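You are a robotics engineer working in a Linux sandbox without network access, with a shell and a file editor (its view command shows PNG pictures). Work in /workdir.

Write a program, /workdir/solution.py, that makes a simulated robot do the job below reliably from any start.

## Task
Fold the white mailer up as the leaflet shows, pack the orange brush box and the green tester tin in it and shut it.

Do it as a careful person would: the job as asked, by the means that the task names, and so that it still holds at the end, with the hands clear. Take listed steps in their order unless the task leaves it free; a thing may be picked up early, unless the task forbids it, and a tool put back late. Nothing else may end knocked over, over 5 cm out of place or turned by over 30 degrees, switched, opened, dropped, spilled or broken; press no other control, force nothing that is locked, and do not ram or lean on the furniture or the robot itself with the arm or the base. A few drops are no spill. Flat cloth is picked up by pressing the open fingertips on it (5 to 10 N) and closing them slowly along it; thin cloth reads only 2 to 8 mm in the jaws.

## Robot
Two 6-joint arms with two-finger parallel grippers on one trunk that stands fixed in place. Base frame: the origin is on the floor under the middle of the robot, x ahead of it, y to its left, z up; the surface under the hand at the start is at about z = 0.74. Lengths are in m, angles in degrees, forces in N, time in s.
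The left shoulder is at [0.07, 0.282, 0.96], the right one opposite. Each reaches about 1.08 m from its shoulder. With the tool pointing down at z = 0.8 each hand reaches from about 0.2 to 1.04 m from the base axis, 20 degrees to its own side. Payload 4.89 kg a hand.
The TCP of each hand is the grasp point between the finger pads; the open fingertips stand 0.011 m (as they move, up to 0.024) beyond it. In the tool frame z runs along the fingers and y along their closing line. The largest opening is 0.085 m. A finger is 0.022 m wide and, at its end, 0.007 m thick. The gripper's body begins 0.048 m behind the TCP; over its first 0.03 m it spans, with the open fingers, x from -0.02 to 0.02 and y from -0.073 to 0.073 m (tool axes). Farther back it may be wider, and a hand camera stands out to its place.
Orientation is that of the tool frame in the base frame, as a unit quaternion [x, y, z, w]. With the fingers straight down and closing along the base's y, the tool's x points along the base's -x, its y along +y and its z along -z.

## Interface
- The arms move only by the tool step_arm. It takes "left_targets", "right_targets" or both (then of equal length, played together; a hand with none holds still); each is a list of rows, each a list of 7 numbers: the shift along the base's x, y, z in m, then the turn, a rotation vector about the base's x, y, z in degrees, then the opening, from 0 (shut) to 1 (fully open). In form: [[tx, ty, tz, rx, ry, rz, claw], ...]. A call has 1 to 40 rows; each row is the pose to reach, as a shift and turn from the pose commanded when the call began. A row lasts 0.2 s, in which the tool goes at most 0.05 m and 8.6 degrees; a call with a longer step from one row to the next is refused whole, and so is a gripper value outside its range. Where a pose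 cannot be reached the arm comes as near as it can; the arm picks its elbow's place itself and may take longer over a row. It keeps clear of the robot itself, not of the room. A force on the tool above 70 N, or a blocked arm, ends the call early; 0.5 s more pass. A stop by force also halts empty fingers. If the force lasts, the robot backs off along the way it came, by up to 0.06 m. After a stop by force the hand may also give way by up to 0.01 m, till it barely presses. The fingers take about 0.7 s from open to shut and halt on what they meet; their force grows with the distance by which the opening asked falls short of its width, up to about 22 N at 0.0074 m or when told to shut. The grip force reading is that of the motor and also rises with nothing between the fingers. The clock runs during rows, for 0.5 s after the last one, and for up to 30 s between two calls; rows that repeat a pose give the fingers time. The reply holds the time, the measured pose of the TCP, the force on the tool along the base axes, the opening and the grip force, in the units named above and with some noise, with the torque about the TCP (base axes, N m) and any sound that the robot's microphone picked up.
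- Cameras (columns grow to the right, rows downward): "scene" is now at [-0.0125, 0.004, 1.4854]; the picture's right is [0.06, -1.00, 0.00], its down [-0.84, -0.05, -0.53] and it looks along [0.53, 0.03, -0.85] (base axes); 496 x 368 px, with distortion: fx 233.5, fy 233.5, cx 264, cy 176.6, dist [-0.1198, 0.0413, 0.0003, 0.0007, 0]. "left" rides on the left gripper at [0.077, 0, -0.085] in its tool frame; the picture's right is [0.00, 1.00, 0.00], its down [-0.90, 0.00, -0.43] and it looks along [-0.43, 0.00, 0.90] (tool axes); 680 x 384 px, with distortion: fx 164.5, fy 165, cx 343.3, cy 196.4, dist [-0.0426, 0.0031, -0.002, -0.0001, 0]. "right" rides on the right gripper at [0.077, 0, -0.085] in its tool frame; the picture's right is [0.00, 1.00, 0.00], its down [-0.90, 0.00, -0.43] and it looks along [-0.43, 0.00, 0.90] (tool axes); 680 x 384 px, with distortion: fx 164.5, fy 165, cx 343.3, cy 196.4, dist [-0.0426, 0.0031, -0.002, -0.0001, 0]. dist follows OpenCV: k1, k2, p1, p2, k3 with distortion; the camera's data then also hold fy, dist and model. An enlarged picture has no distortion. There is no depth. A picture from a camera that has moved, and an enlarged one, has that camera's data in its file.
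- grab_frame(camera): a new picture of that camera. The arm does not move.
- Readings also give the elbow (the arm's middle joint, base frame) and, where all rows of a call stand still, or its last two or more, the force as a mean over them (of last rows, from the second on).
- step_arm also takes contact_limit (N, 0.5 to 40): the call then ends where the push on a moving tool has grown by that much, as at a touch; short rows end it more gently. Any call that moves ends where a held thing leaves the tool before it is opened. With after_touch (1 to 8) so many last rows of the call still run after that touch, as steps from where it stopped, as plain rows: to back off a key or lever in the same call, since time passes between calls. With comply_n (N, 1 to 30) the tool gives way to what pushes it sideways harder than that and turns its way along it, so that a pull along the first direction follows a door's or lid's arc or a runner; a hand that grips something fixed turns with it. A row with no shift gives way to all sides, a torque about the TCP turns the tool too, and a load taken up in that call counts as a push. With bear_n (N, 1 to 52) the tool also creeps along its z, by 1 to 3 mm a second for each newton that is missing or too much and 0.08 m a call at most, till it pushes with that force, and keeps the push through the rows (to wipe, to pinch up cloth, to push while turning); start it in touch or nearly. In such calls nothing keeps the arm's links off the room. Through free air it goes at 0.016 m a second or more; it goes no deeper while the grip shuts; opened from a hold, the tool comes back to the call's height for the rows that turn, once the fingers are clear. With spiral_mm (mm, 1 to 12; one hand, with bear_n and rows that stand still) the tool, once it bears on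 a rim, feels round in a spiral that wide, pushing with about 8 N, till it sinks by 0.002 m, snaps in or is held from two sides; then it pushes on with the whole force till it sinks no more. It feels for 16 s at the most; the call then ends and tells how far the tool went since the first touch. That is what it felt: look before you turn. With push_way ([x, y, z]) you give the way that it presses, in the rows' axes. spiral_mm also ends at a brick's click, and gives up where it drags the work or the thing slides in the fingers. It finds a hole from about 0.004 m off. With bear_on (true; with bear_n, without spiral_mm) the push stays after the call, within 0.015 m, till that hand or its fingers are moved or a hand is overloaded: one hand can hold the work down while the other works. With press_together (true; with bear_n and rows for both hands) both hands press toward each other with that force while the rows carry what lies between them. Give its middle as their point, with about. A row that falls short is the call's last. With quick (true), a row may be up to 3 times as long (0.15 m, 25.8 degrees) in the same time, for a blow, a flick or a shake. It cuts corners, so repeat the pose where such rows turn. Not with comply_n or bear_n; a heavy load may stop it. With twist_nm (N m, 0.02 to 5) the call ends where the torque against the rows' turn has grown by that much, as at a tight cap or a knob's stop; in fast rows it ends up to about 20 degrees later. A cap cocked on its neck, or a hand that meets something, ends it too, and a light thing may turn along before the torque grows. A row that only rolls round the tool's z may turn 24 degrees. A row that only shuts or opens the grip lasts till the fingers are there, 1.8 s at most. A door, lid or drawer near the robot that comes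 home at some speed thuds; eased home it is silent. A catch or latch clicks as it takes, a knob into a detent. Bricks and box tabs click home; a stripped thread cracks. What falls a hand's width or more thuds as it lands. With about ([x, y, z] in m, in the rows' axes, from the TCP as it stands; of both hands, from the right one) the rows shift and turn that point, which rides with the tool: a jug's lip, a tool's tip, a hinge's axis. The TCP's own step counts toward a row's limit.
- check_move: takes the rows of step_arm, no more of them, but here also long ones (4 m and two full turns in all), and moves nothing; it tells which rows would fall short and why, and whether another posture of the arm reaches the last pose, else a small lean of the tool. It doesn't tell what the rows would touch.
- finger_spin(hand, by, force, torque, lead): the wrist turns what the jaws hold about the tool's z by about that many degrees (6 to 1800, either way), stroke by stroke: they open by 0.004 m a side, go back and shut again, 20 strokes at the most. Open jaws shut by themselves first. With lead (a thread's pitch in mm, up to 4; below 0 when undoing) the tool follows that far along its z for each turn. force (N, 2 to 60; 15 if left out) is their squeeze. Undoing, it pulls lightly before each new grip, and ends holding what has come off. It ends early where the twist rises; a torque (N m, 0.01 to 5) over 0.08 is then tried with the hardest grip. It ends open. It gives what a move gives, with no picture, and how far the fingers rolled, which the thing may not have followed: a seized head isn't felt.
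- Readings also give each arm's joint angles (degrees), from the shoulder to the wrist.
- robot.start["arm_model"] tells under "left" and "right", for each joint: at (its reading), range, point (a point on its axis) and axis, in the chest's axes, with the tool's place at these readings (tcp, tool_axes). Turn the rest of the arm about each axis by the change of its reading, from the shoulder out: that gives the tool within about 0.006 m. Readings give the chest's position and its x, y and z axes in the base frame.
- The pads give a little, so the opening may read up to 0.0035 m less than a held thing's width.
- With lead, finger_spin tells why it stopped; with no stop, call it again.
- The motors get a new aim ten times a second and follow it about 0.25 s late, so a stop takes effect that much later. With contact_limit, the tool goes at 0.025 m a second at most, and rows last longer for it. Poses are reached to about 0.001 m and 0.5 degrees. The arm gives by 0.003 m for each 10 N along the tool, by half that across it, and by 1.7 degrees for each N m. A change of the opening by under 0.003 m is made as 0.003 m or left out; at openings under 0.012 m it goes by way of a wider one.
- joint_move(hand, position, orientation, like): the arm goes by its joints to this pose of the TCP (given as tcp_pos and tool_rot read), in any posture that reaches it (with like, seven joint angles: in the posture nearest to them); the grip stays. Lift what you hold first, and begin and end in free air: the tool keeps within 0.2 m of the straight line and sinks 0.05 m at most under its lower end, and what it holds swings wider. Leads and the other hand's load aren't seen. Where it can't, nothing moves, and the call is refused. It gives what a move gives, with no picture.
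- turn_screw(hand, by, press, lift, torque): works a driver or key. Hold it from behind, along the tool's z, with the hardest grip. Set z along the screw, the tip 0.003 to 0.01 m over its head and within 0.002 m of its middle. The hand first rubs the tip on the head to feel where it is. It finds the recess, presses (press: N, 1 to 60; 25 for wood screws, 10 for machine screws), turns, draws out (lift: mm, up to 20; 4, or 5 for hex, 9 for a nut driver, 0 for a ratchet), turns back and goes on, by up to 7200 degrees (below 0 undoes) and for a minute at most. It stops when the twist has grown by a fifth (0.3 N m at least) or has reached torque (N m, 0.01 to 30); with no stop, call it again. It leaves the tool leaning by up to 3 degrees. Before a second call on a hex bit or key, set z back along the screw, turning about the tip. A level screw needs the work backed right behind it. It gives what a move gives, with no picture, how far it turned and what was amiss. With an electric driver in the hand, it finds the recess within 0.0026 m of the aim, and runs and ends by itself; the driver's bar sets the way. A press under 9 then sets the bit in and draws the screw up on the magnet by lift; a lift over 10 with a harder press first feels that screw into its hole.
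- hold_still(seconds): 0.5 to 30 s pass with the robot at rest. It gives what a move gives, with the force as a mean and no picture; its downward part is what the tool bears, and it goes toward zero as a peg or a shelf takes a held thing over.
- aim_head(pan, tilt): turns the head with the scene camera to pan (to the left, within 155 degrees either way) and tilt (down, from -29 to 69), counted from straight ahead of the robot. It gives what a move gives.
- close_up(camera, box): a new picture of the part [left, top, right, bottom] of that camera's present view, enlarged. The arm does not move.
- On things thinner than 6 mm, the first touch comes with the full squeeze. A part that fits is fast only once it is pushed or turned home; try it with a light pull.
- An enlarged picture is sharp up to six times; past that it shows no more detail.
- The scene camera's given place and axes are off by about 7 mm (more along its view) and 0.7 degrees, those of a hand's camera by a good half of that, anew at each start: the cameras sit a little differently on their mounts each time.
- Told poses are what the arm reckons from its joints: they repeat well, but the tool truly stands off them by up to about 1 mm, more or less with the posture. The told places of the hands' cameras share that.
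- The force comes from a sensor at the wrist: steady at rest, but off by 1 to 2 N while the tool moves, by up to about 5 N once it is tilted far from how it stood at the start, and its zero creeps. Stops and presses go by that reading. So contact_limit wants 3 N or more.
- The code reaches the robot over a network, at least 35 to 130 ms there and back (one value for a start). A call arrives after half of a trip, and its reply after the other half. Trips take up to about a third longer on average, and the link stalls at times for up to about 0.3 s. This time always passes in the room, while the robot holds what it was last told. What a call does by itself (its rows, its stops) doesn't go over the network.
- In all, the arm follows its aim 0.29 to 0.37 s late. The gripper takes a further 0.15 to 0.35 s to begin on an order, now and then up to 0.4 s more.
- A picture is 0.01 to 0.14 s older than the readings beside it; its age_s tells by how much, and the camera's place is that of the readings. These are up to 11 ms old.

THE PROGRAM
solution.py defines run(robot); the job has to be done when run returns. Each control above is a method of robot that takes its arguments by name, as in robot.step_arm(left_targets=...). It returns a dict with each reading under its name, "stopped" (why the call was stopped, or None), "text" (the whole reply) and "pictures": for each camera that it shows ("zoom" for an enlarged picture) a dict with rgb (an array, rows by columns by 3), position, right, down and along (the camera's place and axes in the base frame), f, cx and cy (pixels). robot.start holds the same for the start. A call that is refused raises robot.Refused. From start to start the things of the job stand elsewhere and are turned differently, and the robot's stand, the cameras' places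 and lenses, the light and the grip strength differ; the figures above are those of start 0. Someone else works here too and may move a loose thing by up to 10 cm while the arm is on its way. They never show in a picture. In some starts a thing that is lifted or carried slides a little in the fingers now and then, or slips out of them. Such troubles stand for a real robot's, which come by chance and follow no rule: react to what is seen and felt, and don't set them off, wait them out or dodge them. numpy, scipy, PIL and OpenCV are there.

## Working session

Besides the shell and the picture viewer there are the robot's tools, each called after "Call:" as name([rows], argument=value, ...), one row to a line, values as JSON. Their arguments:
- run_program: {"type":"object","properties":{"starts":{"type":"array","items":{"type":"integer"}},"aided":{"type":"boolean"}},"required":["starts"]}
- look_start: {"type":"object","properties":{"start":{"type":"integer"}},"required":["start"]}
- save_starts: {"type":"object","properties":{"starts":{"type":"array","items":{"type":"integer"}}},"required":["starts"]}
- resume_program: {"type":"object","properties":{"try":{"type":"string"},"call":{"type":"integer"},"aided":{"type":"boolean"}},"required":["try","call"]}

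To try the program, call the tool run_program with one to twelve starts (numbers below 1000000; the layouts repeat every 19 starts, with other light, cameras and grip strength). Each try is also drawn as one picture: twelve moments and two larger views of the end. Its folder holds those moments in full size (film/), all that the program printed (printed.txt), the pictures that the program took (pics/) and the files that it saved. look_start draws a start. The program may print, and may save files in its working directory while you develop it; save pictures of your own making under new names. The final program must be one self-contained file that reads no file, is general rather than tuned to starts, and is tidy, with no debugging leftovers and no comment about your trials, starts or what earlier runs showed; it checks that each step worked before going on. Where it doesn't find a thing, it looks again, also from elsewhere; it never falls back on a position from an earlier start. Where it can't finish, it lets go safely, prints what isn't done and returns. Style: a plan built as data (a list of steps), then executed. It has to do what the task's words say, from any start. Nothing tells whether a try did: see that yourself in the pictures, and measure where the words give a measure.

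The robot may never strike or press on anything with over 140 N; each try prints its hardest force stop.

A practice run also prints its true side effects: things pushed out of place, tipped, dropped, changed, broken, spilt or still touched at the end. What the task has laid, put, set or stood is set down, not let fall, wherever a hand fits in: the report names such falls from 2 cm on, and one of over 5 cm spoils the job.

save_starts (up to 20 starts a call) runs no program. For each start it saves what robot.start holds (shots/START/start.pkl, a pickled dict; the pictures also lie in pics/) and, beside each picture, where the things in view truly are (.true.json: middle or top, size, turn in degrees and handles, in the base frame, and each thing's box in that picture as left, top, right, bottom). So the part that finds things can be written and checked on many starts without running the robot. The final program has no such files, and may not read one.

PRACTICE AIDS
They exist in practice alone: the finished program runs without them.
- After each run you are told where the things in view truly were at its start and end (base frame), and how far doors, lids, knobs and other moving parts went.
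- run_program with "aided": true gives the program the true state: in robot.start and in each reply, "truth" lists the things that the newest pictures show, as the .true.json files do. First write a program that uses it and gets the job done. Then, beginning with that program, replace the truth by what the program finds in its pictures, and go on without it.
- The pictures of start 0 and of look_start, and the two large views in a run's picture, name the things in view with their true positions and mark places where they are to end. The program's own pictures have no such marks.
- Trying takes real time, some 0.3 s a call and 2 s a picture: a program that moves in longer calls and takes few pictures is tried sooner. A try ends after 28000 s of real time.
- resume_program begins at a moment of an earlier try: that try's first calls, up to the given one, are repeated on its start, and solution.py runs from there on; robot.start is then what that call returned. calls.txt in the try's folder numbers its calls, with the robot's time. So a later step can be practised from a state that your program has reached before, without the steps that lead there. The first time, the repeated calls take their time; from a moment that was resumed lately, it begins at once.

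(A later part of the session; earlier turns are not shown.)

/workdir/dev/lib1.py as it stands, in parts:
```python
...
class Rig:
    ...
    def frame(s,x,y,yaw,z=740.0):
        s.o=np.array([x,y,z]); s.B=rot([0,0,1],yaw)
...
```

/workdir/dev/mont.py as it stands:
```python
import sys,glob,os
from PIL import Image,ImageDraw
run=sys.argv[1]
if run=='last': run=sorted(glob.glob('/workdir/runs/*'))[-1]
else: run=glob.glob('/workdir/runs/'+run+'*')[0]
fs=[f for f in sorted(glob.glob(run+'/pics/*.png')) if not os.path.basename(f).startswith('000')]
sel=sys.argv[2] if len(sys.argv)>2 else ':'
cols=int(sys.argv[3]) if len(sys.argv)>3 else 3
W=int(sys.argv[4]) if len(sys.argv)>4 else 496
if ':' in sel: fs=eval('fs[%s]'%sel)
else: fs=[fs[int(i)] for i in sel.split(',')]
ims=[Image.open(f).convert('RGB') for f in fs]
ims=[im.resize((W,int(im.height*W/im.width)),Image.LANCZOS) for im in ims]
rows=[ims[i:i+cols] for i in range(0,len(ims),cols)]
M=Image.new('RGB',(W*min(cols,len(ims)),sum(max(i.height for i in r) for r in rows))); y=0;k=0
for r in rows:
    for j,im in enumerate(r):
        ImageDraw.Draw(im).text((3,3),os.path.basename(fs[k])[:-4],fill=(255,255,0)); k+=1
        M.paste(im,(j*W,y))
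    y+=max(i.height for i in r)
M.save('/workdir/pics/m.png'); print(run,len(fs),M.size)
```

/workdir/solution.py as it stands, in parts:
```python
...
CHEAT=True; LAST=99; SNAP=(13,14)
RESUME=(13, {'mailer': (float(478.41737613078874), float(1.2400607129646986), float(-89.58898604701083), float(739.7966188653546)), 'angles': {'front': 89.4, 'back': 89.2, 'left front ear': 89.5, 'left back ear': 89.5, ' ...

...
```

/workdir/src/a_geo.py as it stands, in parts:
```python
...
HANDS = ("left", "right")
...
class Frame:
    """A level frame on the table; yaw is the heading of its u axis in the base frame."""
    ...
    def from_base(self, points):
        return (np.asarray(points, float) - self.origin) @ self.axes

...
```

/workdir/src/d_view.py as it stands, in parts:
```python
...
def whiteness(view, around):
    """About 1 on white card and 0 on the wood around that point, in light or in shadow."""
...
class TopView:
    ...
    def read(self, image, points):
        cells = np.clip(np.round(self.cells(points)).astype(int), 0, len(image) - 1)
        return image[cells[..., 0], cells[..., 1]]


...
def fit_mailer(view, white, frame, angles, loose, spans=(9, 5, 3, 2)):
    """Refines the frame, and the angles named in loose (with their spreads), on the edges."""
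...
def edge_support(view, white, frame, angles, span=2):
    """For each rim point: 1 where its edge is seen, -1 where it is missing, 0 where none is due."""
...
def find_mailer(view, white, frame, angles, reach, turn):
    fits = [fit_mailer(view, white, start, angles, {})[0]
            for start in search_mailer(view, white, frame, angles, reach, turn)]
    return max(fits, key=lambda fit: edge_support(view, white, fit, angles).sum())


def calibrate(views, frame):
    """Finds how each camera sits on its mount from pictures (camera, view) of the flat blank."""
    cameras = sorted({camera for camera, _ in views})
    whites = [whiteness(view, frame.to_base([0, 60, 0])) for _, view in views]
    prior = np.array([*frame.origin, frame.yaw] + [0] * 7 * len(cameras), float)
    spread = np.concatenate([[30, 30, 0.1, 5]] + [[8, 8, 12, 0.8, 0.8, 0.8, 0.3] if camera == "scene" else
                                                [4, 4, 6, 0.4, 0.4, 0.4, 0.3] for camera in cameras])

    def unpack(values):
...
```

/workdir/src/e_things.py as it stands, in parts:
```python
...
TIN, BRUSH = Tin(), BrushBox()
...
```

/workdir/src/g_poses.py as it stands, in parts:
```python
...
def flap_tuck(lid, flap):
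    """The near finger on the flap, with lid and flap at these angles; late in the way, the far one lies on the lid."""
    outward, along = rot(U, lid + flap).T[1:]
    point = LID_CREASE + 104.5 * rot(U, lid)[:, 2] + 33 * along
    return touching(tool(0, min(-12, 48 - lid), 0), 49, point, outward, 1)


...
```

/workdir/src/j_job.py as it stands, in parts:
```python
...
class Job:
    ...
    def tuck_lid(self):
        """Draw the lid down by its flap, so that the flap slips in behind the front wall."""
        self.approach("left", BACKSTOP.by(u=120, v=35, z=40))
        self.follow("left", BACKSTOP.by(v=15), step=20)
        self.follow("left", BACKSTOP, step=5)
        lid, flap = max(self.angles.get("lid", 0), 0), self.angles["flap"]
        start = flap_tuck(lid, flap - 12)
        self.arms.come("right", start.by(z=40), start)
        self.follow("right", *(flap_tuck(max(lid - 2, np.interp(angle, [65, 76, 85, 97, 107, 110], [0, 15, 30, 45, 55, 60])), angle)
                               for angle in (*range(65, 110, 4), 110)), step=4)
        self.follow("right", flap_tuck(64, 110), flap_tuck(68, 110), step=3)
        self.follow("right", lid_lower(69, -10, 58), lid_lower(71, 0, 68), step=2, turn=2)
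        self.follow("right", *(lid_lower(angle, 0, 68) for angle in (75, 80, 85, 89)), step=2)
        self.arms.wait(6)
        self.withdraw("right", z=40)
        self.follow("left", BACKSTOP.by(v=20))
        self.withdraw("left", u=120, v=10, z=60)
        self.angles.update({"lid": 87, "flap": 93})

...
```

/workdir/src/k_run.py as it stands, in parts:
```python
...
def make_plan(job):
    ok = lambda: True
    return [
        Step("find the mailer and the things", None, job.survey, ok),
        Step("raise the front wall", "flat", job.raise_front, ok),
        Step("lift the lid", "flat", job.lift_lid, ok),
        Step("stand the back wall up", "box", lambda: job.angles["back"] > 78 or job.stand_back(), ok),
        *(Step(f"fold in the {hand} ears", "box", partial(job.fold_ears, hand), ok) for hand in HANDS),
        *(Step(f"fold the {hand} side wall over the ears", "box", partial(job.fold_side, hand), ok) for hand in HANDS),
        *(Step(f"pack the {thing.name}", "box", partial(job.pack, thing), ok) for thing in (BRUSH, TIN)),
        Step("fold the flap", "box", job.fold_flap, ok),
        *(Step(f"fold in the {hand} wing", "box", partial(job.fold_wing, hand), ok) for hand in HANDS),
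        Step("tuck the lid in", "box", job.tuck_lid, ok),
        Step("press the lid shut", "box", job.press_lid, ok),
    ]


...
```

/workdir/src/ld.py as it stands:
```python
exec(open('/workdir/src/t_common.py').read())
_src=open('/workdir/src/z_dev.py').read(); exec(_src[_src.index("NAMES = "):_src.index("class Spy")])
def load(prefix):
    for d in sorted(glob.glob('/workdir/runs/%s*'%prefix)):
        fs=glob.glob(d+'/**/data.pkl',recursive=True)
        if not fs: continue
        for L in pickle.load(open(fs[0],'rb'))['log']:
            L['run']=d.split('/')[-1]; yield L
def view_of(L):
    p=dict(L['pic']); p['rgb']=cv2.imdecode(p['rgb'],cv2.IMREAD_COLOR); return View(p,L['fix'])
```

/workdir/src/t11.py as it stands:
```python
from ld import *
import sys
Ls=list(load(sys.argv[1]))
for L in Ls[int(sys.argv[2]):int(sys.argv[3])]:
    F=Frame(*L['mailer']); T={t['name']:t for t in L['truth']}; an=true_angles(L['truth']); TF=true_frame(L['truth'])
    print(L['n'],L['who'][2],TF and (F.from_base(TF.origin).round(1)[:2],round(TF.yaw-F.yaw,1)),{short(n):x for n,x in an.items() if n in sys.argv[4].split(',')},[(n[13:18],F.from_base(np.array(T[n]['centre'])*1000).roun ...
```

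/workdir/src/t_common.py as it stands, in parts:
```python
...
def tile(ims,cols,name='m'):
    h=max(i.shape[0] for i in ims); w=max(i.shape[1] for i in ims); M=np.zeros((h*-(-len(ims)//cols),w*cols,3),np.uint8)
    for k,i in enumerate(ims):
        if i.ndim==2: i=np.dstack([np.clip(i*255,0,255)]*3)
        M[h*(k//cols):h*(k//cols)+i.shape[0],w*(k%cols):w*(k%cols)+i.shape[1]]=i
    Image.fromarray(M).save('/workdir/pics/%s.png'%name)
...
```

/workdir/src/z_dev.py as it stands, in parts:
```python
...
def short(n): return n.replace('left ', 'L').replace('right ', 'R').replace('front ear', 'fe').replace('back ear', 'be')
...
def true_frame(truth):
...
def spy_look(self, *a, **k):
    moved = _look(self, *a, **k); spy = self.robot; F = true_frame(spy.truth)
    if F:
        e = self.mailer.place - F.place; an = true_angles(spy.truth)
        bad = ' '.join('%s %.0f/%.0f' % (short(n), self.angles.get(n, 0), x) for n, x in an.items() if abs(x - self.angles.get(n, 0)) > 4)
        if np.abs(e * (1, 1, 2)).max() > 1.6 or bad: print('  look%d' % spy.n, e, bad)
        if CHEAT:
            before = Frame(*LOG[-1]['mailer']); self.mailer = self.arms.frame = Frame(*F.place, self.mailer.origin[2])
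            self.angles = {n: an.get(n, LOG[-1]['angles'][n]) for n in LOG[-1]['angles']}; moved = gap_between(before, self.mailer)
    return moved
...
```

Call:
resume_program(try="055_start0", call=358, aided=true)

```text
start 0: the program ran to its end; ended at 873 s after 34 calls; force stops 0; side effects: none; picture: runs/056_start0/film.png
truly, at the start (base frame, m): white mailer middle [0.388, 0.047, 0.741], turned -97.0 degrees; orange brush box middle [0.485, -0.24, 0.748], turned -40.0 degrees; white mailer inside top [0.392, 0.047, 0.742], turned -97.0 degrees; green tester tin middle [0.537, 0.221, 0.748], turned 90.0 degrees; white mailer right lid wing middle [0.536, -0.07, 0.741], turned to 0.0 degrees (shut 90.0, open 0.0); white mailer right back ear middle [0.453, -0.069, 0.741], turned to 0.0 degrees (shut 90.0, open 0.0); white mailer left lid wing middle [0.561, 0.123, 0.741], turned to 0.0 degrees (shut 90.0, open 0.0); white mailer tuck flap middle [0.622, 0.017, 0.741], turned to -0.0 degrees (shut 90.0, open 0.0); white mailer lid middle [0.547, 0.027, 0.741], turned to -0.0 degrees (shut 90.0, open 0.0); white mailer right inner wall middle [0.366, -0.122, 0.741], turned to 0.0 degrees (shut 90.0, open 0.0); white mailer right wall top middle [0.37, -0.094, 0.741], turned to 0.0 degrees (shut 90.0, open 0.0); white mailer left back ear middle [0.48, 0.143, 0.741], turned to 0.0 degrees (shut 90.0, open 0.0); white mailer right outer wall middle [0.374, -0.065, 0.741], turned to -0.0 degrees (shut 90.0, open 0.0); grey outer cup middle [0.525, -0.435, 0.772], turned -90.0 degrees; mailer leaflet middle [0.818, 0.009, 0.873], turned -91.0 degrees; white mailer left inner wall middle [0.41, 0.217, 0.741], turned to 0.0 degrees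 (shut 90.0, open 0.0)
truly, at the end (base frame, m): white mailer middle [0.476, 0.001, 0.741], turned -90.0 degrees; orange brush box middle [0.444, 0.001, 0.75], turned 90.0 degrees; white mailer inside top [0.48, 0.001, 0.742], turned -90.0 degrees; white cup liner middle [0.435, -0.43, 0.769], turned -90.0 degrees; green strainer middle [0.345, -0.435, 0.751], turned -90.0 degrees; grey outer cup middle [0.525, -0.435, 0.772], turned -90.0 degrees; yellow cup lid middle [0.355, -0.51, 0.758], turned -90.0 degrees; needle spring middle [0.35, -0.585, 0.758], turned -90.0 degrees; black cup collar middle [0.575, -0.53, 0.748], turned 90.0 degrees; white mailer left wall top middle [0.475, 0.085, 0.795], turned to 88.3 degrees (shut 90.0, open 0.0); white mailer right wall top middle [0.476, -0.083, 0.795], turned to 89.2 degrees (shut 90.0, open 0.0); white mailer left front ear middle [0.445, 0.085, 0.767], turned to 89.5 degrees (shut 90.0, open 0.0); paint needle middle [0.35, -0.635, 0.775], turned -90.0 degrees; white mailer right front ear middle [0.445, -0.083, 0.767], turned to 89.5 degrees (shut 90.0, open 0.0); white mailer left outer wall middle [0.475, 0.087, 0.768], turned to 89.5 degrees (shut 90.0, open 0.0); white mailer right outer wall middle [0.476, -0.085, 0.768], turned to 89.5 degrees (shut 90.0, open 0.0)
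truly, parts that move: white mailer right lid wing turns from 90 (shut) to 0 (open) degrees: 0 at the start, -0.2 to 154.9 on the way, 91.5 at the end; white mailer right back ear turns from 90 (shut) to 0 (open) degrees: 0 at the start, 0 to 0 on the way, 0 at the end; white mailer left lid wing turns from 90 (shut) to 0 (open) degrees: 0 at the start, -0.1 to 157 on the way, 91.8 at the end; white mailer tuck flap turns from 90 (shut) to 0 (open) degrees: -0 at the start, -0 to 106.2 on the way, 88.3 at the end; white mailer lid turns from 90 (shut) to 0 (open) degrees: -0 at the start, -4.9 to 91.3 on the way, 91.3 at the end; white mailer right inner wall turns from 90 (shut) to 0 (open) degrees: 0 at the start, 0 to 90.1 on the way, 90 at the end; white mailer right wall top turns from 90 (shut) to 0 (open) degrees: 0 at the start, 0 to 89.2 on the way, 89.2 at the end; white mailer left back ear turns from 90 (shut) to 0 (open) degrees: 0 at the start, 0 to 0 on the way, 0 at the end
  look2 [-0.6  0.6  0.5] Ltop 100/88 Rtop 102/89
  look4 [-0.8  0.2  0.1] Ltop 94/88
13 #25 852s tuck the lid in ok Lfe 90 Linner 91 lid 89 back 91 flap 91 front 89 Rinner 90 Router 90
  look26 [-1.   0.3  0.2] Ltop 102/88 Rtop 102/89
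  look28 [-0.6  3.   0.3] Rtop 100/89 Ltop 101/88 Rfe 95/90
14 #33 873s press the lid shut ok lid 91 flap 88 Rfe 90
  look34 [-0.9  0.5  0.2] Ltop 102/88 Rtop 102/89
END Lwing 92 Rwing 92 Ltop 88 Rtop 89 Louter 90 Lfe 90 Linner 91 lid 91 back 91 flap 88 front 89 Rinner 90 Router 90 Rfe 90 real 123
```

```bash
cd /workdir/src; python3 t11.py 056 3 10 lid,flap,back,front; cd ..; python3 dev/mont.py last 5,6,7,-1 4 440
```

```text
6 tuck_lid (array([0., 0.]), -0.0) {'back': 89.3, 'lid': -1.4, 'flap': 59.5, 'front': 89.9} [('tuck ', array([ -0.,  38., 172.])), ('lid', array([ -0.,  56., 107.]))] L [-10.  79.  32.] R [361. -80. 234.]
8 tuck_lid (array([-0.1, -2.5]), -0.3) {'back': 89.4, 'lid': -1.3, 'front': 89.9, 'flap': 59.5} [('tuck ', array([  1.,  35., 172.])), ('lid', array([ -0.,  54., 107.]))] L [-10.  64.  32.] R [361. -80. 234.]
12 tuck_lid (array([ 0.1, -0.7]), -0.1) {'flap': 105.8, 'back': 91.3, 'lid': 57.1, 'front': 89.9} [('tuck ', array([  0., -44.,  87.])), ('lid', array([ 0.,  7., 82.]))] L [-10.  64.  32.] R [ -0. -22.  81.]
14 tuck_lid (array([ 0.1, -0.8]), -0.1) {'flap': 106.2, 'lid': 65.6, 'back': 91.4, 'front': 89.9} [('tuck ', array([  0., -47.,  72.])), ('lid', array([ 0.,  3., 75.]))] L [-10.  64.  32.] R [  0. -25.  69.]
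16 tuck_lid (array([ 0.3, -2.2]), -0.4) {'flap': 102.8, 'lid': 67.0, 'back': 91.4, 'front': 88.7} [('tuck ', array([  0., -51.,  70.])), ('lid', array([ 0.,  2., 74.]))] L [-10.  64.  32.] R [ -1. -34.  75.]
18 tuck_lid (array([ 0.3, -2.7]), -0.1) {'lid': 87.8, 'back': 91.1, 'flap': 91.7, 'front': 89.2} [('tuck ', array([  0., -54.,  33.])), ('lid', array([ 0., -2., 56.]))] L [-10.  64.  32.] R [ -1. -37.  57.]
23 tuck_lid (array([ 0.3, -2.7]), -0.1) {'back': 91.1, 'lid': 88.6, 'flap': 91.0, 'front': 89.3} [('tuck ', array([  0., -54.,  32.])), ('lid', array([ 0., -2., 55.]))] L [-10.  84.  32.] R [361. -81. 235.]
/workdir/runs/056_start0 4 (1760, 327)
```

View /workdir/pics/m.png

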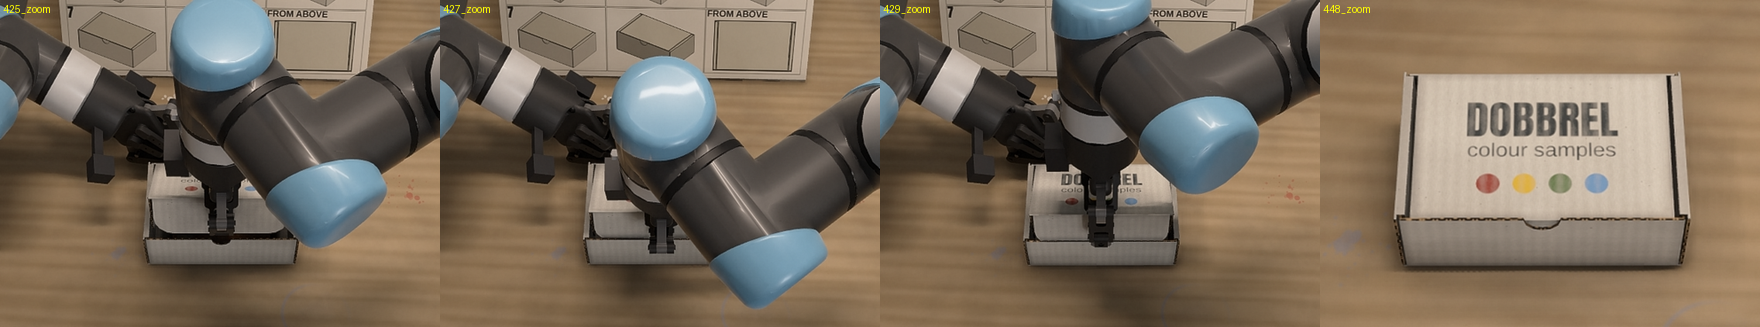

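```bash
cd /workdir/src; sed -i 's/\[65, 76, 85, 97, 107, 110\]/[65, 76, 85, 97, 108, 112]/; s/(\*range(65, 110, 4), 110)/range(64, 113, 4)/; s/flap_tuck(64, 110), flap_tuck(68, 110)/flap_tuck(64, 112), flap_tuck(68, 112)/' j_job.py; sed -i 's/48 - lid), 0), 49, point/48 - lid), 0), 48, point/' g_poses.py
cat > t12.py <<'EOF'
from ld import *
import sys
sel={'054':(34,67,89,111,151),'055':(26,46,65,83)}
ims=[]
for r,ns in sel.items():
    for L in load(r):
        if L['n'] in ns: ims.append(view_of(L).rgb.astype(np.uint8)); print(r,L['n'],L['who'],ims[-1].shape)
tile(ims,3)
EOF
python3 t12.py
```

```text
054 34 ['zoom', 'look', 'spy_look', 'prepare'] (369, 496, 3)
054 67 ['zoom', 'look', 'spy_look', 'prepare'] (369, 496, 3)
054 89 ['zoom', 'look', 'spy_look', 'prepare'] (369, 496, 3)
054 111 ['zoom', 'look', 'spy_look', 'prepare'] (369, 496, 3)
054 151 ['zoom', 'look', 'spy_look', 'prepare'] (369, 496, 3)
055 26 ['zoom', 'look', 'spy_look', 'prepare'] (369, 496, 3)
055 46 ['zoom', 'look', 'spy_look', 'prepare'] (369, 496, 3)
055 65 ['zoom', 'look', 'spy_look', 'prepare'] (369, 496, 3)
055 83 ['zoom', 'look', 'spy_look', 'prepare'] (369, 496, 3)
```

View /workdir/pics/m.png

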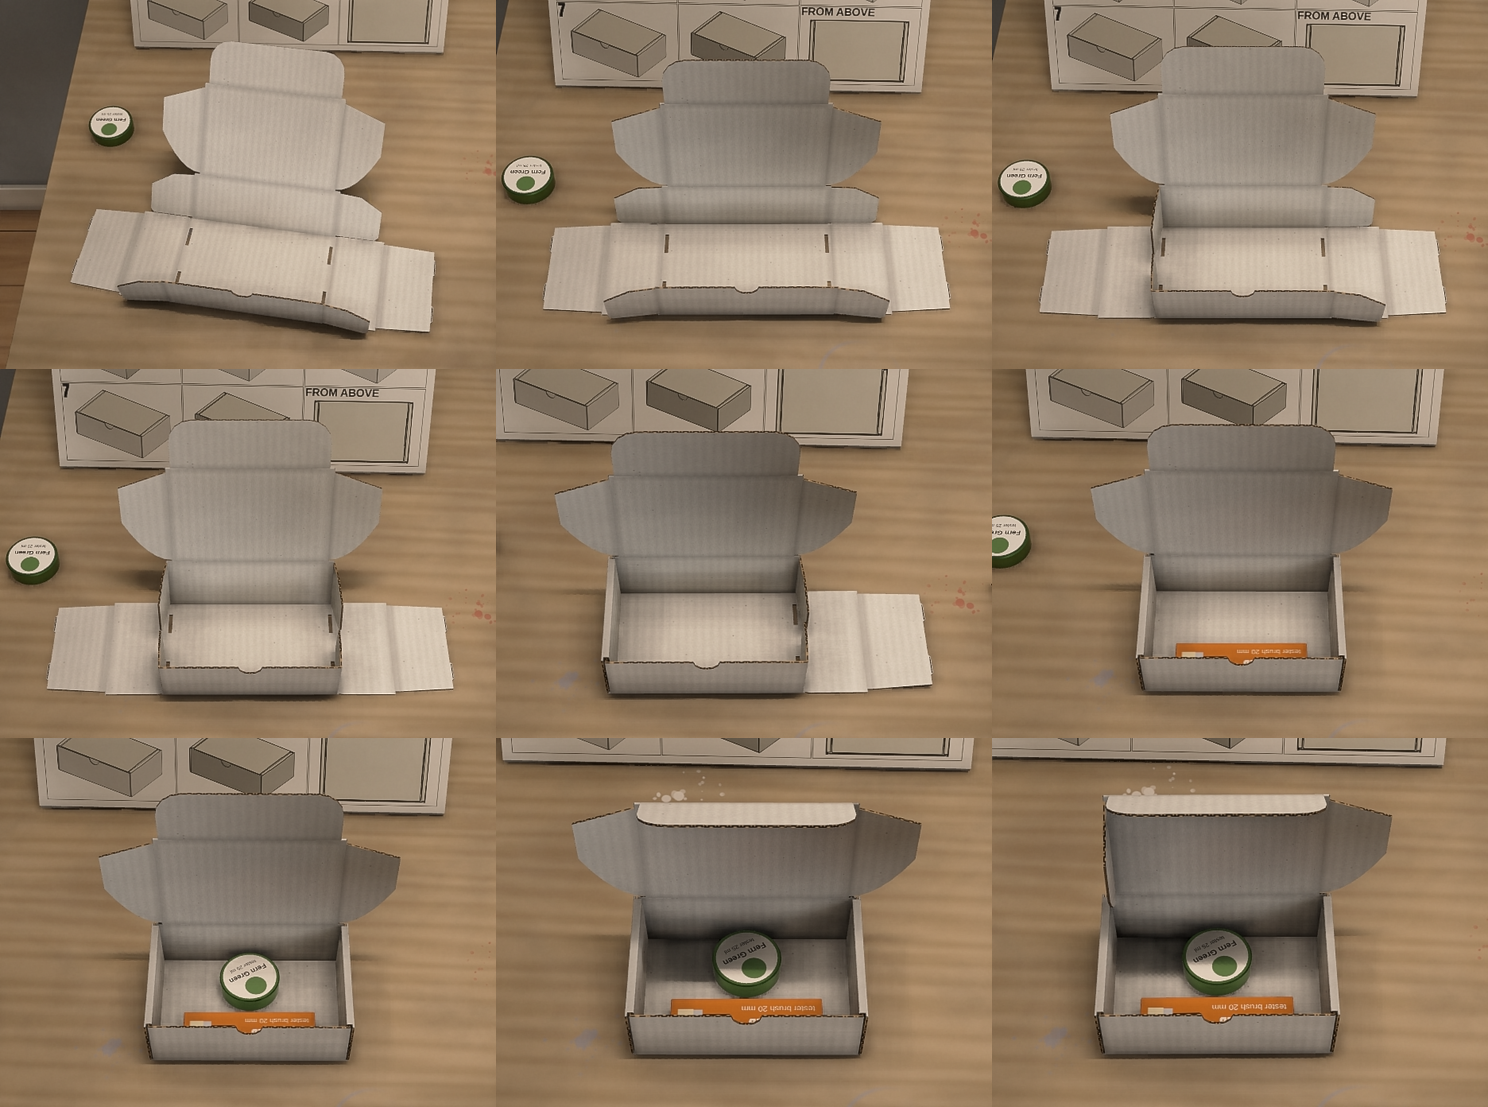

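```bash
cd /workdir/src; cat > t12.py <<'EOF'
from ld import *
import sys
ims=[]
for L in load('055'):
    if L['camera']!='scene':
        ims.append(view_of(L).rgb.astype(np.uint8)[:,60:620]); F=Frame(*L['mailer']); T={t['name']:t for t in L['truth']}
        print(L['n'],L['who'],[(n[:5],F.from_base(np.array(T[n]['centre'])*1000).round(1),T[n]['yaw']) for n in (TIN.name,BRUSH.name) if n in T],F.from_base(L['hands'][L['camera']]['tip']))
tile(ims,3)
EOF
python3 t12.py
```

```text
7 ['view', 'pick_up', 'pack', 'carry_out'] [('green', array([-229. ,  106. ,    8.2]), 90.0), ('orang', array([289. ,   9. ,   8.2]), 4.0)] [285.87   8.69  46.07]
14 ['view', 'pack', 'carry_out', 'run'] [('green', array([-229. ,  106. ,    8.2]), 90.0), ('orang', array([ -0. , -11. ,  65.2]), 90.0)] [  0.13 -10.9   61.78]
23 ['view', 'pack', 'carry_out', 'run'] [('green', array([-229. ,  106. ,    8.2]), 90.0), ('orang', array([ -0. , -32. ,  10.2]), 90.0)] [ -0.8  -30.06  95.07]
30 ['view', 'pick_up', 'pack', 'carry_out'] [('green', array([-229. ,  106. ,    8.2]), 90.0), ('orang', array([ -0. , -32. ,  10.2]), 90.0)] [-226.29  103.29   47.46]
37 ['view', 'pack', 'carry_out', 'run'] [('green', array([ 0. , 23. , 64.2]), 120.0), ('orang', array([ -0. , -32. ,  10.2]), 90.0)] [ 0.11 20.53 62.72]
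43 ['view', 'pack', 'carry_out', 'run'] [('green', array([ 0. , 23. , 10.2]), 120.0), ('orang', array([ -0. , -32. ,  10.2]), 90.0)] [ -0.5  -29.77  94.81]
```

View /workdir/pics/m.png

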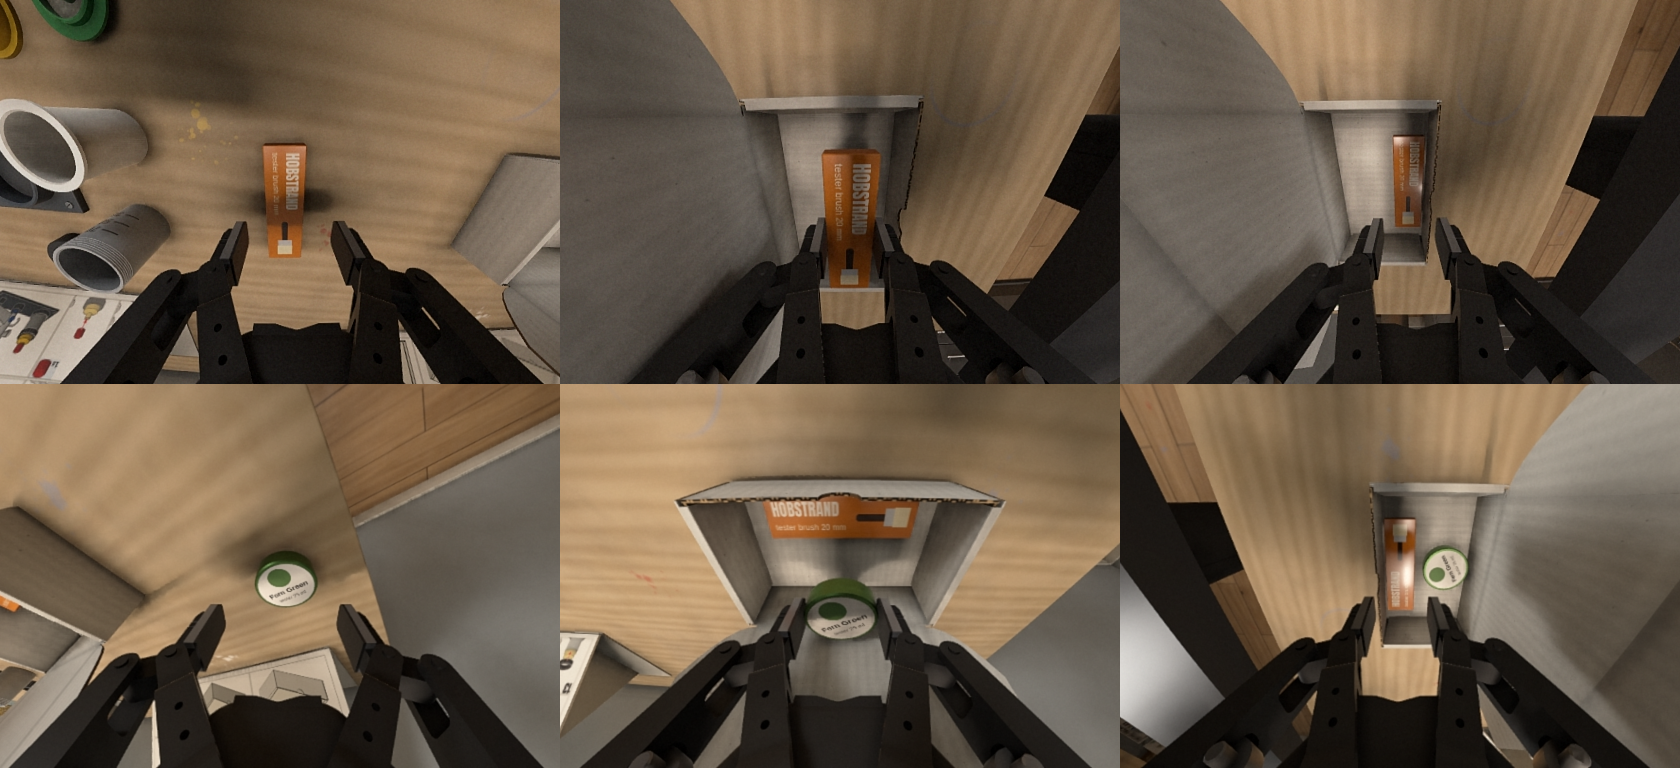

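```bash
cd /workdir; grep -h -B1 "held thing" runs/*/printed.txt | cut -c1-260 | tail -30; grep -l "held thing" runs/*/printed.txt | wc -l; ls runs/056_start0
```

```text
frame [425.  33. 741.] -86.0
  STOPPED: stopped in row 4 (left hand): the held thing left the tool; the commanded pose is now the measured one
--
[rest] BOX -0,2,1 yaw -86 tilt 0; front 73
  STOPPED: stopped in row 3 (left hand): the held thing left the tool; the commanded pose is now the measured one
--
[over] BOX -0,2,1 yaw -86 tilt 0; front 150; Rfront ear -24; Lfront ear -24
  STOPPED: stopped in row 1 (left hand): the held thing left the tool; the commanded pose is now the measured one
--
[100] BOX -15,-1,1 yaw -84 tilt 0; front 76; Lfront ear -8; Rfront ear -9
  STOPPED: stopped in row 3 (left hand): the held thing left the tool; the commanded pose is now the measured one
--
[150] BOX 0,0,1 yaw -84 tilt 0; Rfront ear -9; Lfront ear -8; front 76
  STOPPED: stopped in row 3 (left hand): the held thing left the tool; the commanded pose is now the measured one
3
calls.txt
data.pkl
film
film.png
pics
printed.txt
solution.py
```

```bash
cd /workdir/src; cat > t12.py <<'EOF'
from ld import *
for r in ('054','055'):
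  print(r,' | '.join('%s %.1f %.1f'%(L['who'][2][:9],L['hands']['left']['opening'],L['hands']['right']['opening']) for L in load(r) if min(L['hands'][h]['opening'] for h in HANDS)<60 and L['who'][2]!='spy_look'))
EOF
python3 t12.py
```

```text
054 pinch 85.0 30.5 | lift_lid 0.0 1.9 | lift_lid 0.0 1.9 | lift_lid 0.0 1.9 | lift_lid 0.0 70.7 | lift_lid 0.0 70.7 | bend_back 0.0 73.7 | bend_back 0.0 74.0 | pinch 85.0 30.0 | hold_down 85.0 59.1 | bend_back 0.0 62.9 | bend_back 0.0 63.7 | pinch 85.0 44.3 | tilt_lid 85.0 1.9 | fold_side 0.0 1.9 | fold_side 0.0 1.9 | fold_side 0.0 1.9 | tilt_lid 0.0 1.9 | fold_side 44.8 1.9 | tilt_lid 44.8 1.9 | fold_side 21.3 1.9 | fold_side 6.5 1.9 | fold_side 35.6 1.9 | fold_side 0.0 1.9
055 carry_out 85.0 33.5 | carry_out 85.0 39.7 | carry_out 53.7 85.0 | carry_out 40.0 85.0 | pinch 44.3 85.0 | tilt_lid 1.9 85.0 | fold_flap 2.4 0.0 | fold_flap 1.9 0.0 | pinch 85.0 24.0 | fold_wing 0.0 1.9 | fold_wing 0.0 1.9 | tuck_lid 0.0 85.0 | tuck_lid 0.0 74.0 | tuck_lid 0.0 85.0 | tuck_lid 0.0 85.0
```

```bash
cd /workdir/src; python3 - <<'EOF'
s=open('d_view.py').read()
s=s.replace('''def calibrate(views, frame):''','''def fold_choices(name):
    """The ways in which a step can leave this panel and those that move with it."""
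    if name.endswith("outer"):
        return [{name: outer, name.replace("outer", "top"): roll, name.replace("outer", "inner"): roll}
                for outer in range(0, 91, 5) for roll in (0, 30, 55, 75, 90)]
    if name == "lid":
        return [{name: lid, "flap": flap} for lid in range(-3, 91, 3) for flap in (62, min(105, 90 + 0.7 * (90 - lid)))]
    return [{name: angle} for angle in np.arange(-10, 116, 2.5)]


def read_mailer(view, frame, angles, doubtful, reach, turn):
    """The mailer's frame and angles, seeking the doubtful ones anew, and the share of its edges that is seen."""
    white, results = whiteness(view, frame.origin), []
    for place in (find_mailer(view, white, frame, angles, reach, turn), frame)[:1 + bool(doubtful)]:
        folds = angles
        for _ in range(1 + bool(doubtful)):
            for name in doubtful:
                folds = max(({**folds, **choice} for choice in fold_choices(name)),
                            key=lambda trial: edge_support(view, white, place, trial, 3).sum())
            if doubtful:
                place = find_mailer(view, white, place, folds, 40, 9)
            loose = {name: 4 for name in folds if not name.endswith(("top", "inner"))}
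            place, folds = fit_mailer(view, white, place, folds, loose)
        support = edge_support(view, white, place, folds)
        results.append((support.sum(), place, folds, (support > 0).sum() / max((support != 0).sum(), 1)))
    return max(results, key=lambda result: result[0])[1:]


def calibrate(views, frame):''')
open('d_view.py','w').write(s)
EOF
cat > t13.py <<'EOF'
from ld import *
import sys
from multiprocessing import Pool
PREV={'raise the front wall':[],'lift the lid':['front'],'stand the back wall up':['back'],'fold in the left ears':['back'],'fold in the right ears':['left front ear','left back ear'],
 'fold the left side wall over the ears':['right front ear','right back ear'],'fold the right side wall over the ears':['left outer'],'pack the orange brush box':['right outer'],
 'fold in the left wing':['flap'],'fold in the right wing':['left wing'],'tuck the lid in':['right wing'],'press the lid shut':['lid']}
NOM={'front':85,'back':80,'flap':58,'lid':87}
def one(L):
    v=view_of(L); F=true_frame(L['truth']); an={**L['known']}
    if F is None: F=Frame(*L['mailer'])
    dbt=PREV.get(L['tag'],[]); out=''
    for mode in ('true','zero','nom'):
        A=dict(L['angles'])
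        for n in A:
            if n.endswith(('top','inner')): A[n]=90
        for n in dbt:
            if mode!='true':
                x=0 if mode=='zero' else NOM.get(n,90); A[n]=x
                if n.endswith('outer'): A[n.replace('outer','top')]=A[n.replace('outer','inner')]=x
        t0=time.time(); f,a,sh=read_mailer(v,Frame(*L['mailer']),A,dbt if mode!='true' else [],110,30)
        out+=' | %s %.2f '%((f.place-F.place).round(1),sh)+' '.join('%s %.0f/%.0f'%(short(n),a.get(n,0),an.get(n,-99)) for n in dbt)
    return '%s %d %s %.1fs'%(L['run'][:3],L['n'],out,time.time()-t0)
Ls=[L for r in sys.argv[1:] for L in load(r) if L['who'][1]=='look' and L['who'][3]=='prepare']
with Pool(4) as p:
    for o in p.map(one,Ls,1): print(o)
EOF
nproc; time OMP_NUM_THREADS=1 python3 t13.py 053 054 055 056
```

```text
2
053 2  | [ 0.3 -0.2  0.1] 0.94 front 86/-99 | [ 0.3 -0.2  0.1] 0.94 front 86/-99 | [ 0.3 -0.2  0.1] 0.94 front 86/-99 6.5s
053 36  | [ 8.2 -2.   2.8] 0.44 back 85/-0 | [-0.1 -0.6  0. ] 0.95 back 0/-0 | [-0.1 -0.6  0. ] 0.95 back 0/-0 6.4s
053 49  | [-0.6  0.5  0. ] 0.94 back -0/-0 | [-0.6  0.5  0. ] 0.94 back -0/-0 | [-0.6  0.5  0. ] 0.94 back -0/-0 6.2s
053 69  | [-0.7  0.2  0. ] 0.58 back 86/-0 | [-0.6  0.1  0. ] 0.94 back 0/-0 | [-0.6  0.1  0. ] 0.94 back 0/-0 6.6s
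053 91  | [-0.4 -0.2  0.5] 0.93 Lfe 88/86 Lbe 85/1 | [-0.4 -0.2  0.5] 0.97 Lfe 88/86 Lbe 1/1 | [-0.4 -0.2  0.5] 0.97 Lfe 88/86 Lbe 1/1 10.6s
054 2  | [ 0.3 -0.2  0.1] 0.94 front 86/-99 | [ 0.3 -0.2  0.1] 0.94 front 86/-99 | [ 0.3 -0.2  0.1] 0.94 front 86/-99 6.6s
054 34  | [ 0.2 -0.7  0.1] 0.94 back 52/50 | [ 0.2 -0.7  0.1] 0.94 back 52/50 | [ 0.2 -0.7  0.1] 0.94 back 52/50 6.6s
054 47  | [-0.7  0.4  0.4] 0.93 back 50/50 | [-0.7  0.4  0.4] 0.93 back 50/50 | [-0.7  0.4  0.4] 0.93 back 50/50 6.4s
054 67  | [-0.6  0.5  0.3] 0.92 back 84/82 | [-0.6  0.5  0.3] 0.92 back 84/82 | [-0.6  0.5  0.3] 0.92 back 84/82 6.2s
054 89  | [-0.4  0.4  0.1] 0.94 Lfe 88/-6 Lbe 85/-1 | [-0.4  0.4  0.1] 0.94 Lfe 88/-6 Lbe 85/-1 | [-0.4  0.4  0.1] 0.94 Lfe 88/-6 Lbe 85/-1 10.6s
054 111  | [-1.   0.1  0.2] 0.97 Rfe 90/-6 Rbe 84/-1 | [-1.   0.1  0.2] 0.97 Rfe 90/-6 Rbe 84/-1 | [-1.   0.1  0.2] 0.97 Rfe 90/-6 Rbe 84/-1 10.3s
054 151  | [ 0.1 -0.5  0.4] 0.96 Louter 89/90 | [ 0.  -0.5  0.4] 0.97 Louter 89/90 | [ 0.  -0.5  0.4] 0.97 Louter 89/90 10.2s
055 2  | [-1.2  0.5  0.1] 0.93 Router 88/-99 | [-1.3  0.6  0.1] 0.94 Router 88/-99 | [-1.3  0.6  0.1] 0.94 Router 88/-99 10.4s
055 26  | [-0.8  0.5 -0. ] 0.90  | [-0.8  0.5 -0. ] 0.90  | [-0.8  0.5 -0. ] 0.90  1.2s
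055 46  | [-0.7  0.5 -0. ] 0.93  | [-0.7  0.5 -0. ] 0.93  | [-0.7  0.5 -0. ] 0.93  1.2s
055 65  | [-1.   0.7  0.2] 0.96 flap 63/60 | [-1.   0.7  0.1] 0.97 flap 127/60 | [-1.   0.7  0.2] 0.96 flap 127/60 6.9s
055 83  | [-0.4  1.2  0.4] 0.96 Lwing 93/92 | [-0.5  0.9  0.4] 0.94 Lwing 93/92 | [-0.5  0.9  0.4] 0.94 Lwing 93/92 7.2s
055 98  | [-0.6  0.6  0.5] 0.93 Rwing 92/92 | [-0.6  0.6  0.5] 0.94 Rwing 92/92 | [-0.6  0.6  0.5] 0.94 Rwing 92/92 7.1s
055 116  | [-1.1 -0.4  0.4] 0.92 lid 75/52 | [-1.1 -0.6  0.4] 0.94 lid 88/52 | [-1.1 -0.6  0.4] 0.94 lid 88/52 7.9s
055 123  | [-0.6  2.2  0.6] 0.95 lid 74/76 | [-0.6  2.   0.5] 0.94 lid 90/76 | [-0.6  2.   0.5] 0.94 lid 90/76 8.1s
055 130  | [-0.9  2.1 -0.1] 0.93 lid 74/77 | [-0.9  1.3 -0.1] 0.96 lid 91/77 | [-0.9  1.3 -0.1] 0.96 lid 91/77 7.7s
056 2  | [-0.5  0.6  0.5] 0.94 Rwing 92/92 | [-0.5  0.5  0.5] 0.95 Rwing 92/92 | [-0.5  0.5  0.5] 0.95 Rwing 92/92 6.0s
056 26  | [-1.   0.3  0.2] 0.93 lid 90/89 | [-1.  -2.1  0.2] 0.97 lid 90/89 | [-1.  -2.1  0.2] 0.97 lid 90/89 3.5s
real	1m31.275s
user	2m56.122s
sys	0m0.135s
```

```bash
cd /workdir/src; cat > t14.py <<'EOF'
from ld import *
import sys
from multiprocessing import Pool
def one(L):
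    v=view_of(L); F=true_frame(L['truth'])
    if F is None: F=Frame(*L['mailer'])
    A=dict(L['angles'])
    for n in A:
        if n.endswith(('top','inner')): A[n]=90
    o=''
    for d in ((0,0,0),(70,-60,10),(-20,95,-15),(150,120,50)):
        f,a,sh=read_mailer(v,Frame(*(F.place+d),740),A,[],110,30); o+=' | %s %.2f'%((f.place-F.place).round(1),sh)
    return '%s %d %s %s'%(L['run'][:3],L['n'],L['tag'][:18],o)
Ls=[L for r in sys.argv[1:] for L in load(r) if L['who'][1]=='look' and L['who'][3]=='approach' and not (r=='055' and L['n']>115)]
with Pool(2) as p:
    for o in p.map(one,Ls,1): print(o)
EOF
time OMP_NUM_THREADS=1 python3 t14.py 054 055 056
```

```text
054 6 lift the lid  | [ 0.  -0.5  0. ] 0.69 | [ 0.  -0.5  0. ] 0.69 | [ 0.  -0.5 -0. ] 0.70 | [69.7 32.9 83.1] 0.13
054 38 stand the back wal  | [-0.1 -0.4  0. ] 0.70 | [-0.1 -0.4  0. ] 0.69 | [-0.  -0.4  0. ] 0.71 | [ 61.2 215.6  48.7] 0.13
054 51 stand the back wal  | [-1.  -0.   0.1] 0.92 | [-1.  -0.   0.1] 0.92 | [-1.  -0.   0.1] 0.92 | [251.3  13.2  67.6] 0.17
054 71 fold in the left e  | [-1. -0. -0.] 0.73 | [-1. -0. -0.] 0.72 | [-1. -0. -0.] 0.73 | [125.6  70.9  63.9] 0.12
054 93 fold in the right   | [-1.   0.3  0.1] 0.73 | [-1.   0.3  0.1] 0.73 | [-1.   0.3  0.1] 0.75 | [ 75.  191.3  61.8] 0.15
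054 115 fold the left side  | [-0.6  0.2  0. ] 0.97 | [-0.6  0.2  0. ] 0.97 | [-0.6  0.2  0. ] 0.97 | [142.  129.   84.1] 0.24
054 155 fold the right sid  | [-0.6 -0.1  0.1] 0.96 | [-0.6 -0.1  0.1] 0.96 | [-0.6 -0.1  0.1] 0.96 | [141.9  21.3  78.8] 0.23
055 48 fold the flap  | [-1.1  0.8 -0.1] 0.92 | [-1.1  0.8 -0.1] 0.91 | [-1.1  0.8 -0.1] 0.93 | [129.6 183.3  81.7] 0.12
055 67 fold in the left w  | [-0.7  0.6 -0.1] 0.75 | [-0.7  0.6 -0.1] 0.75 | [-0.7  0.6 -0.1] 0.75 | [79.8 15.1 73.9] 0.32
055 85 fold in the right   | [-1.  1.  0.] 0.79 | [-1.  1. -0.] 0.79 | [-1.  1. -0.] 0.79 | [135.2 153.5  20.6] 0.46
055 100 tuck the lid in  | [-0.9  0.1  0.1] 0.94 | [-0.9  0.1  0.1] 0.94 | [-0.9  0.1  0.1] 0.94 | [114.4  20.3  17.2] 0.14
056 4 tuck the lid in  | [-0.9  0.1  0.1] 0.92 | [-0.9  0.1  0.1] 0.91 | [-0.9  0.1  0.1] 0.92 | [113.5  21.   17.6] 0.14
056 28 press the lid shut  | [-0.7  2.8  0.3] 0.73 | [-0.7  2.8  0.3] 0.73 | [-0.7  2.9  0.3] 0.73 | [ 41.4 166.7  19.7] 0.32
real	0m13.786s
user	0m25.263s
sys	0m0.099s
```

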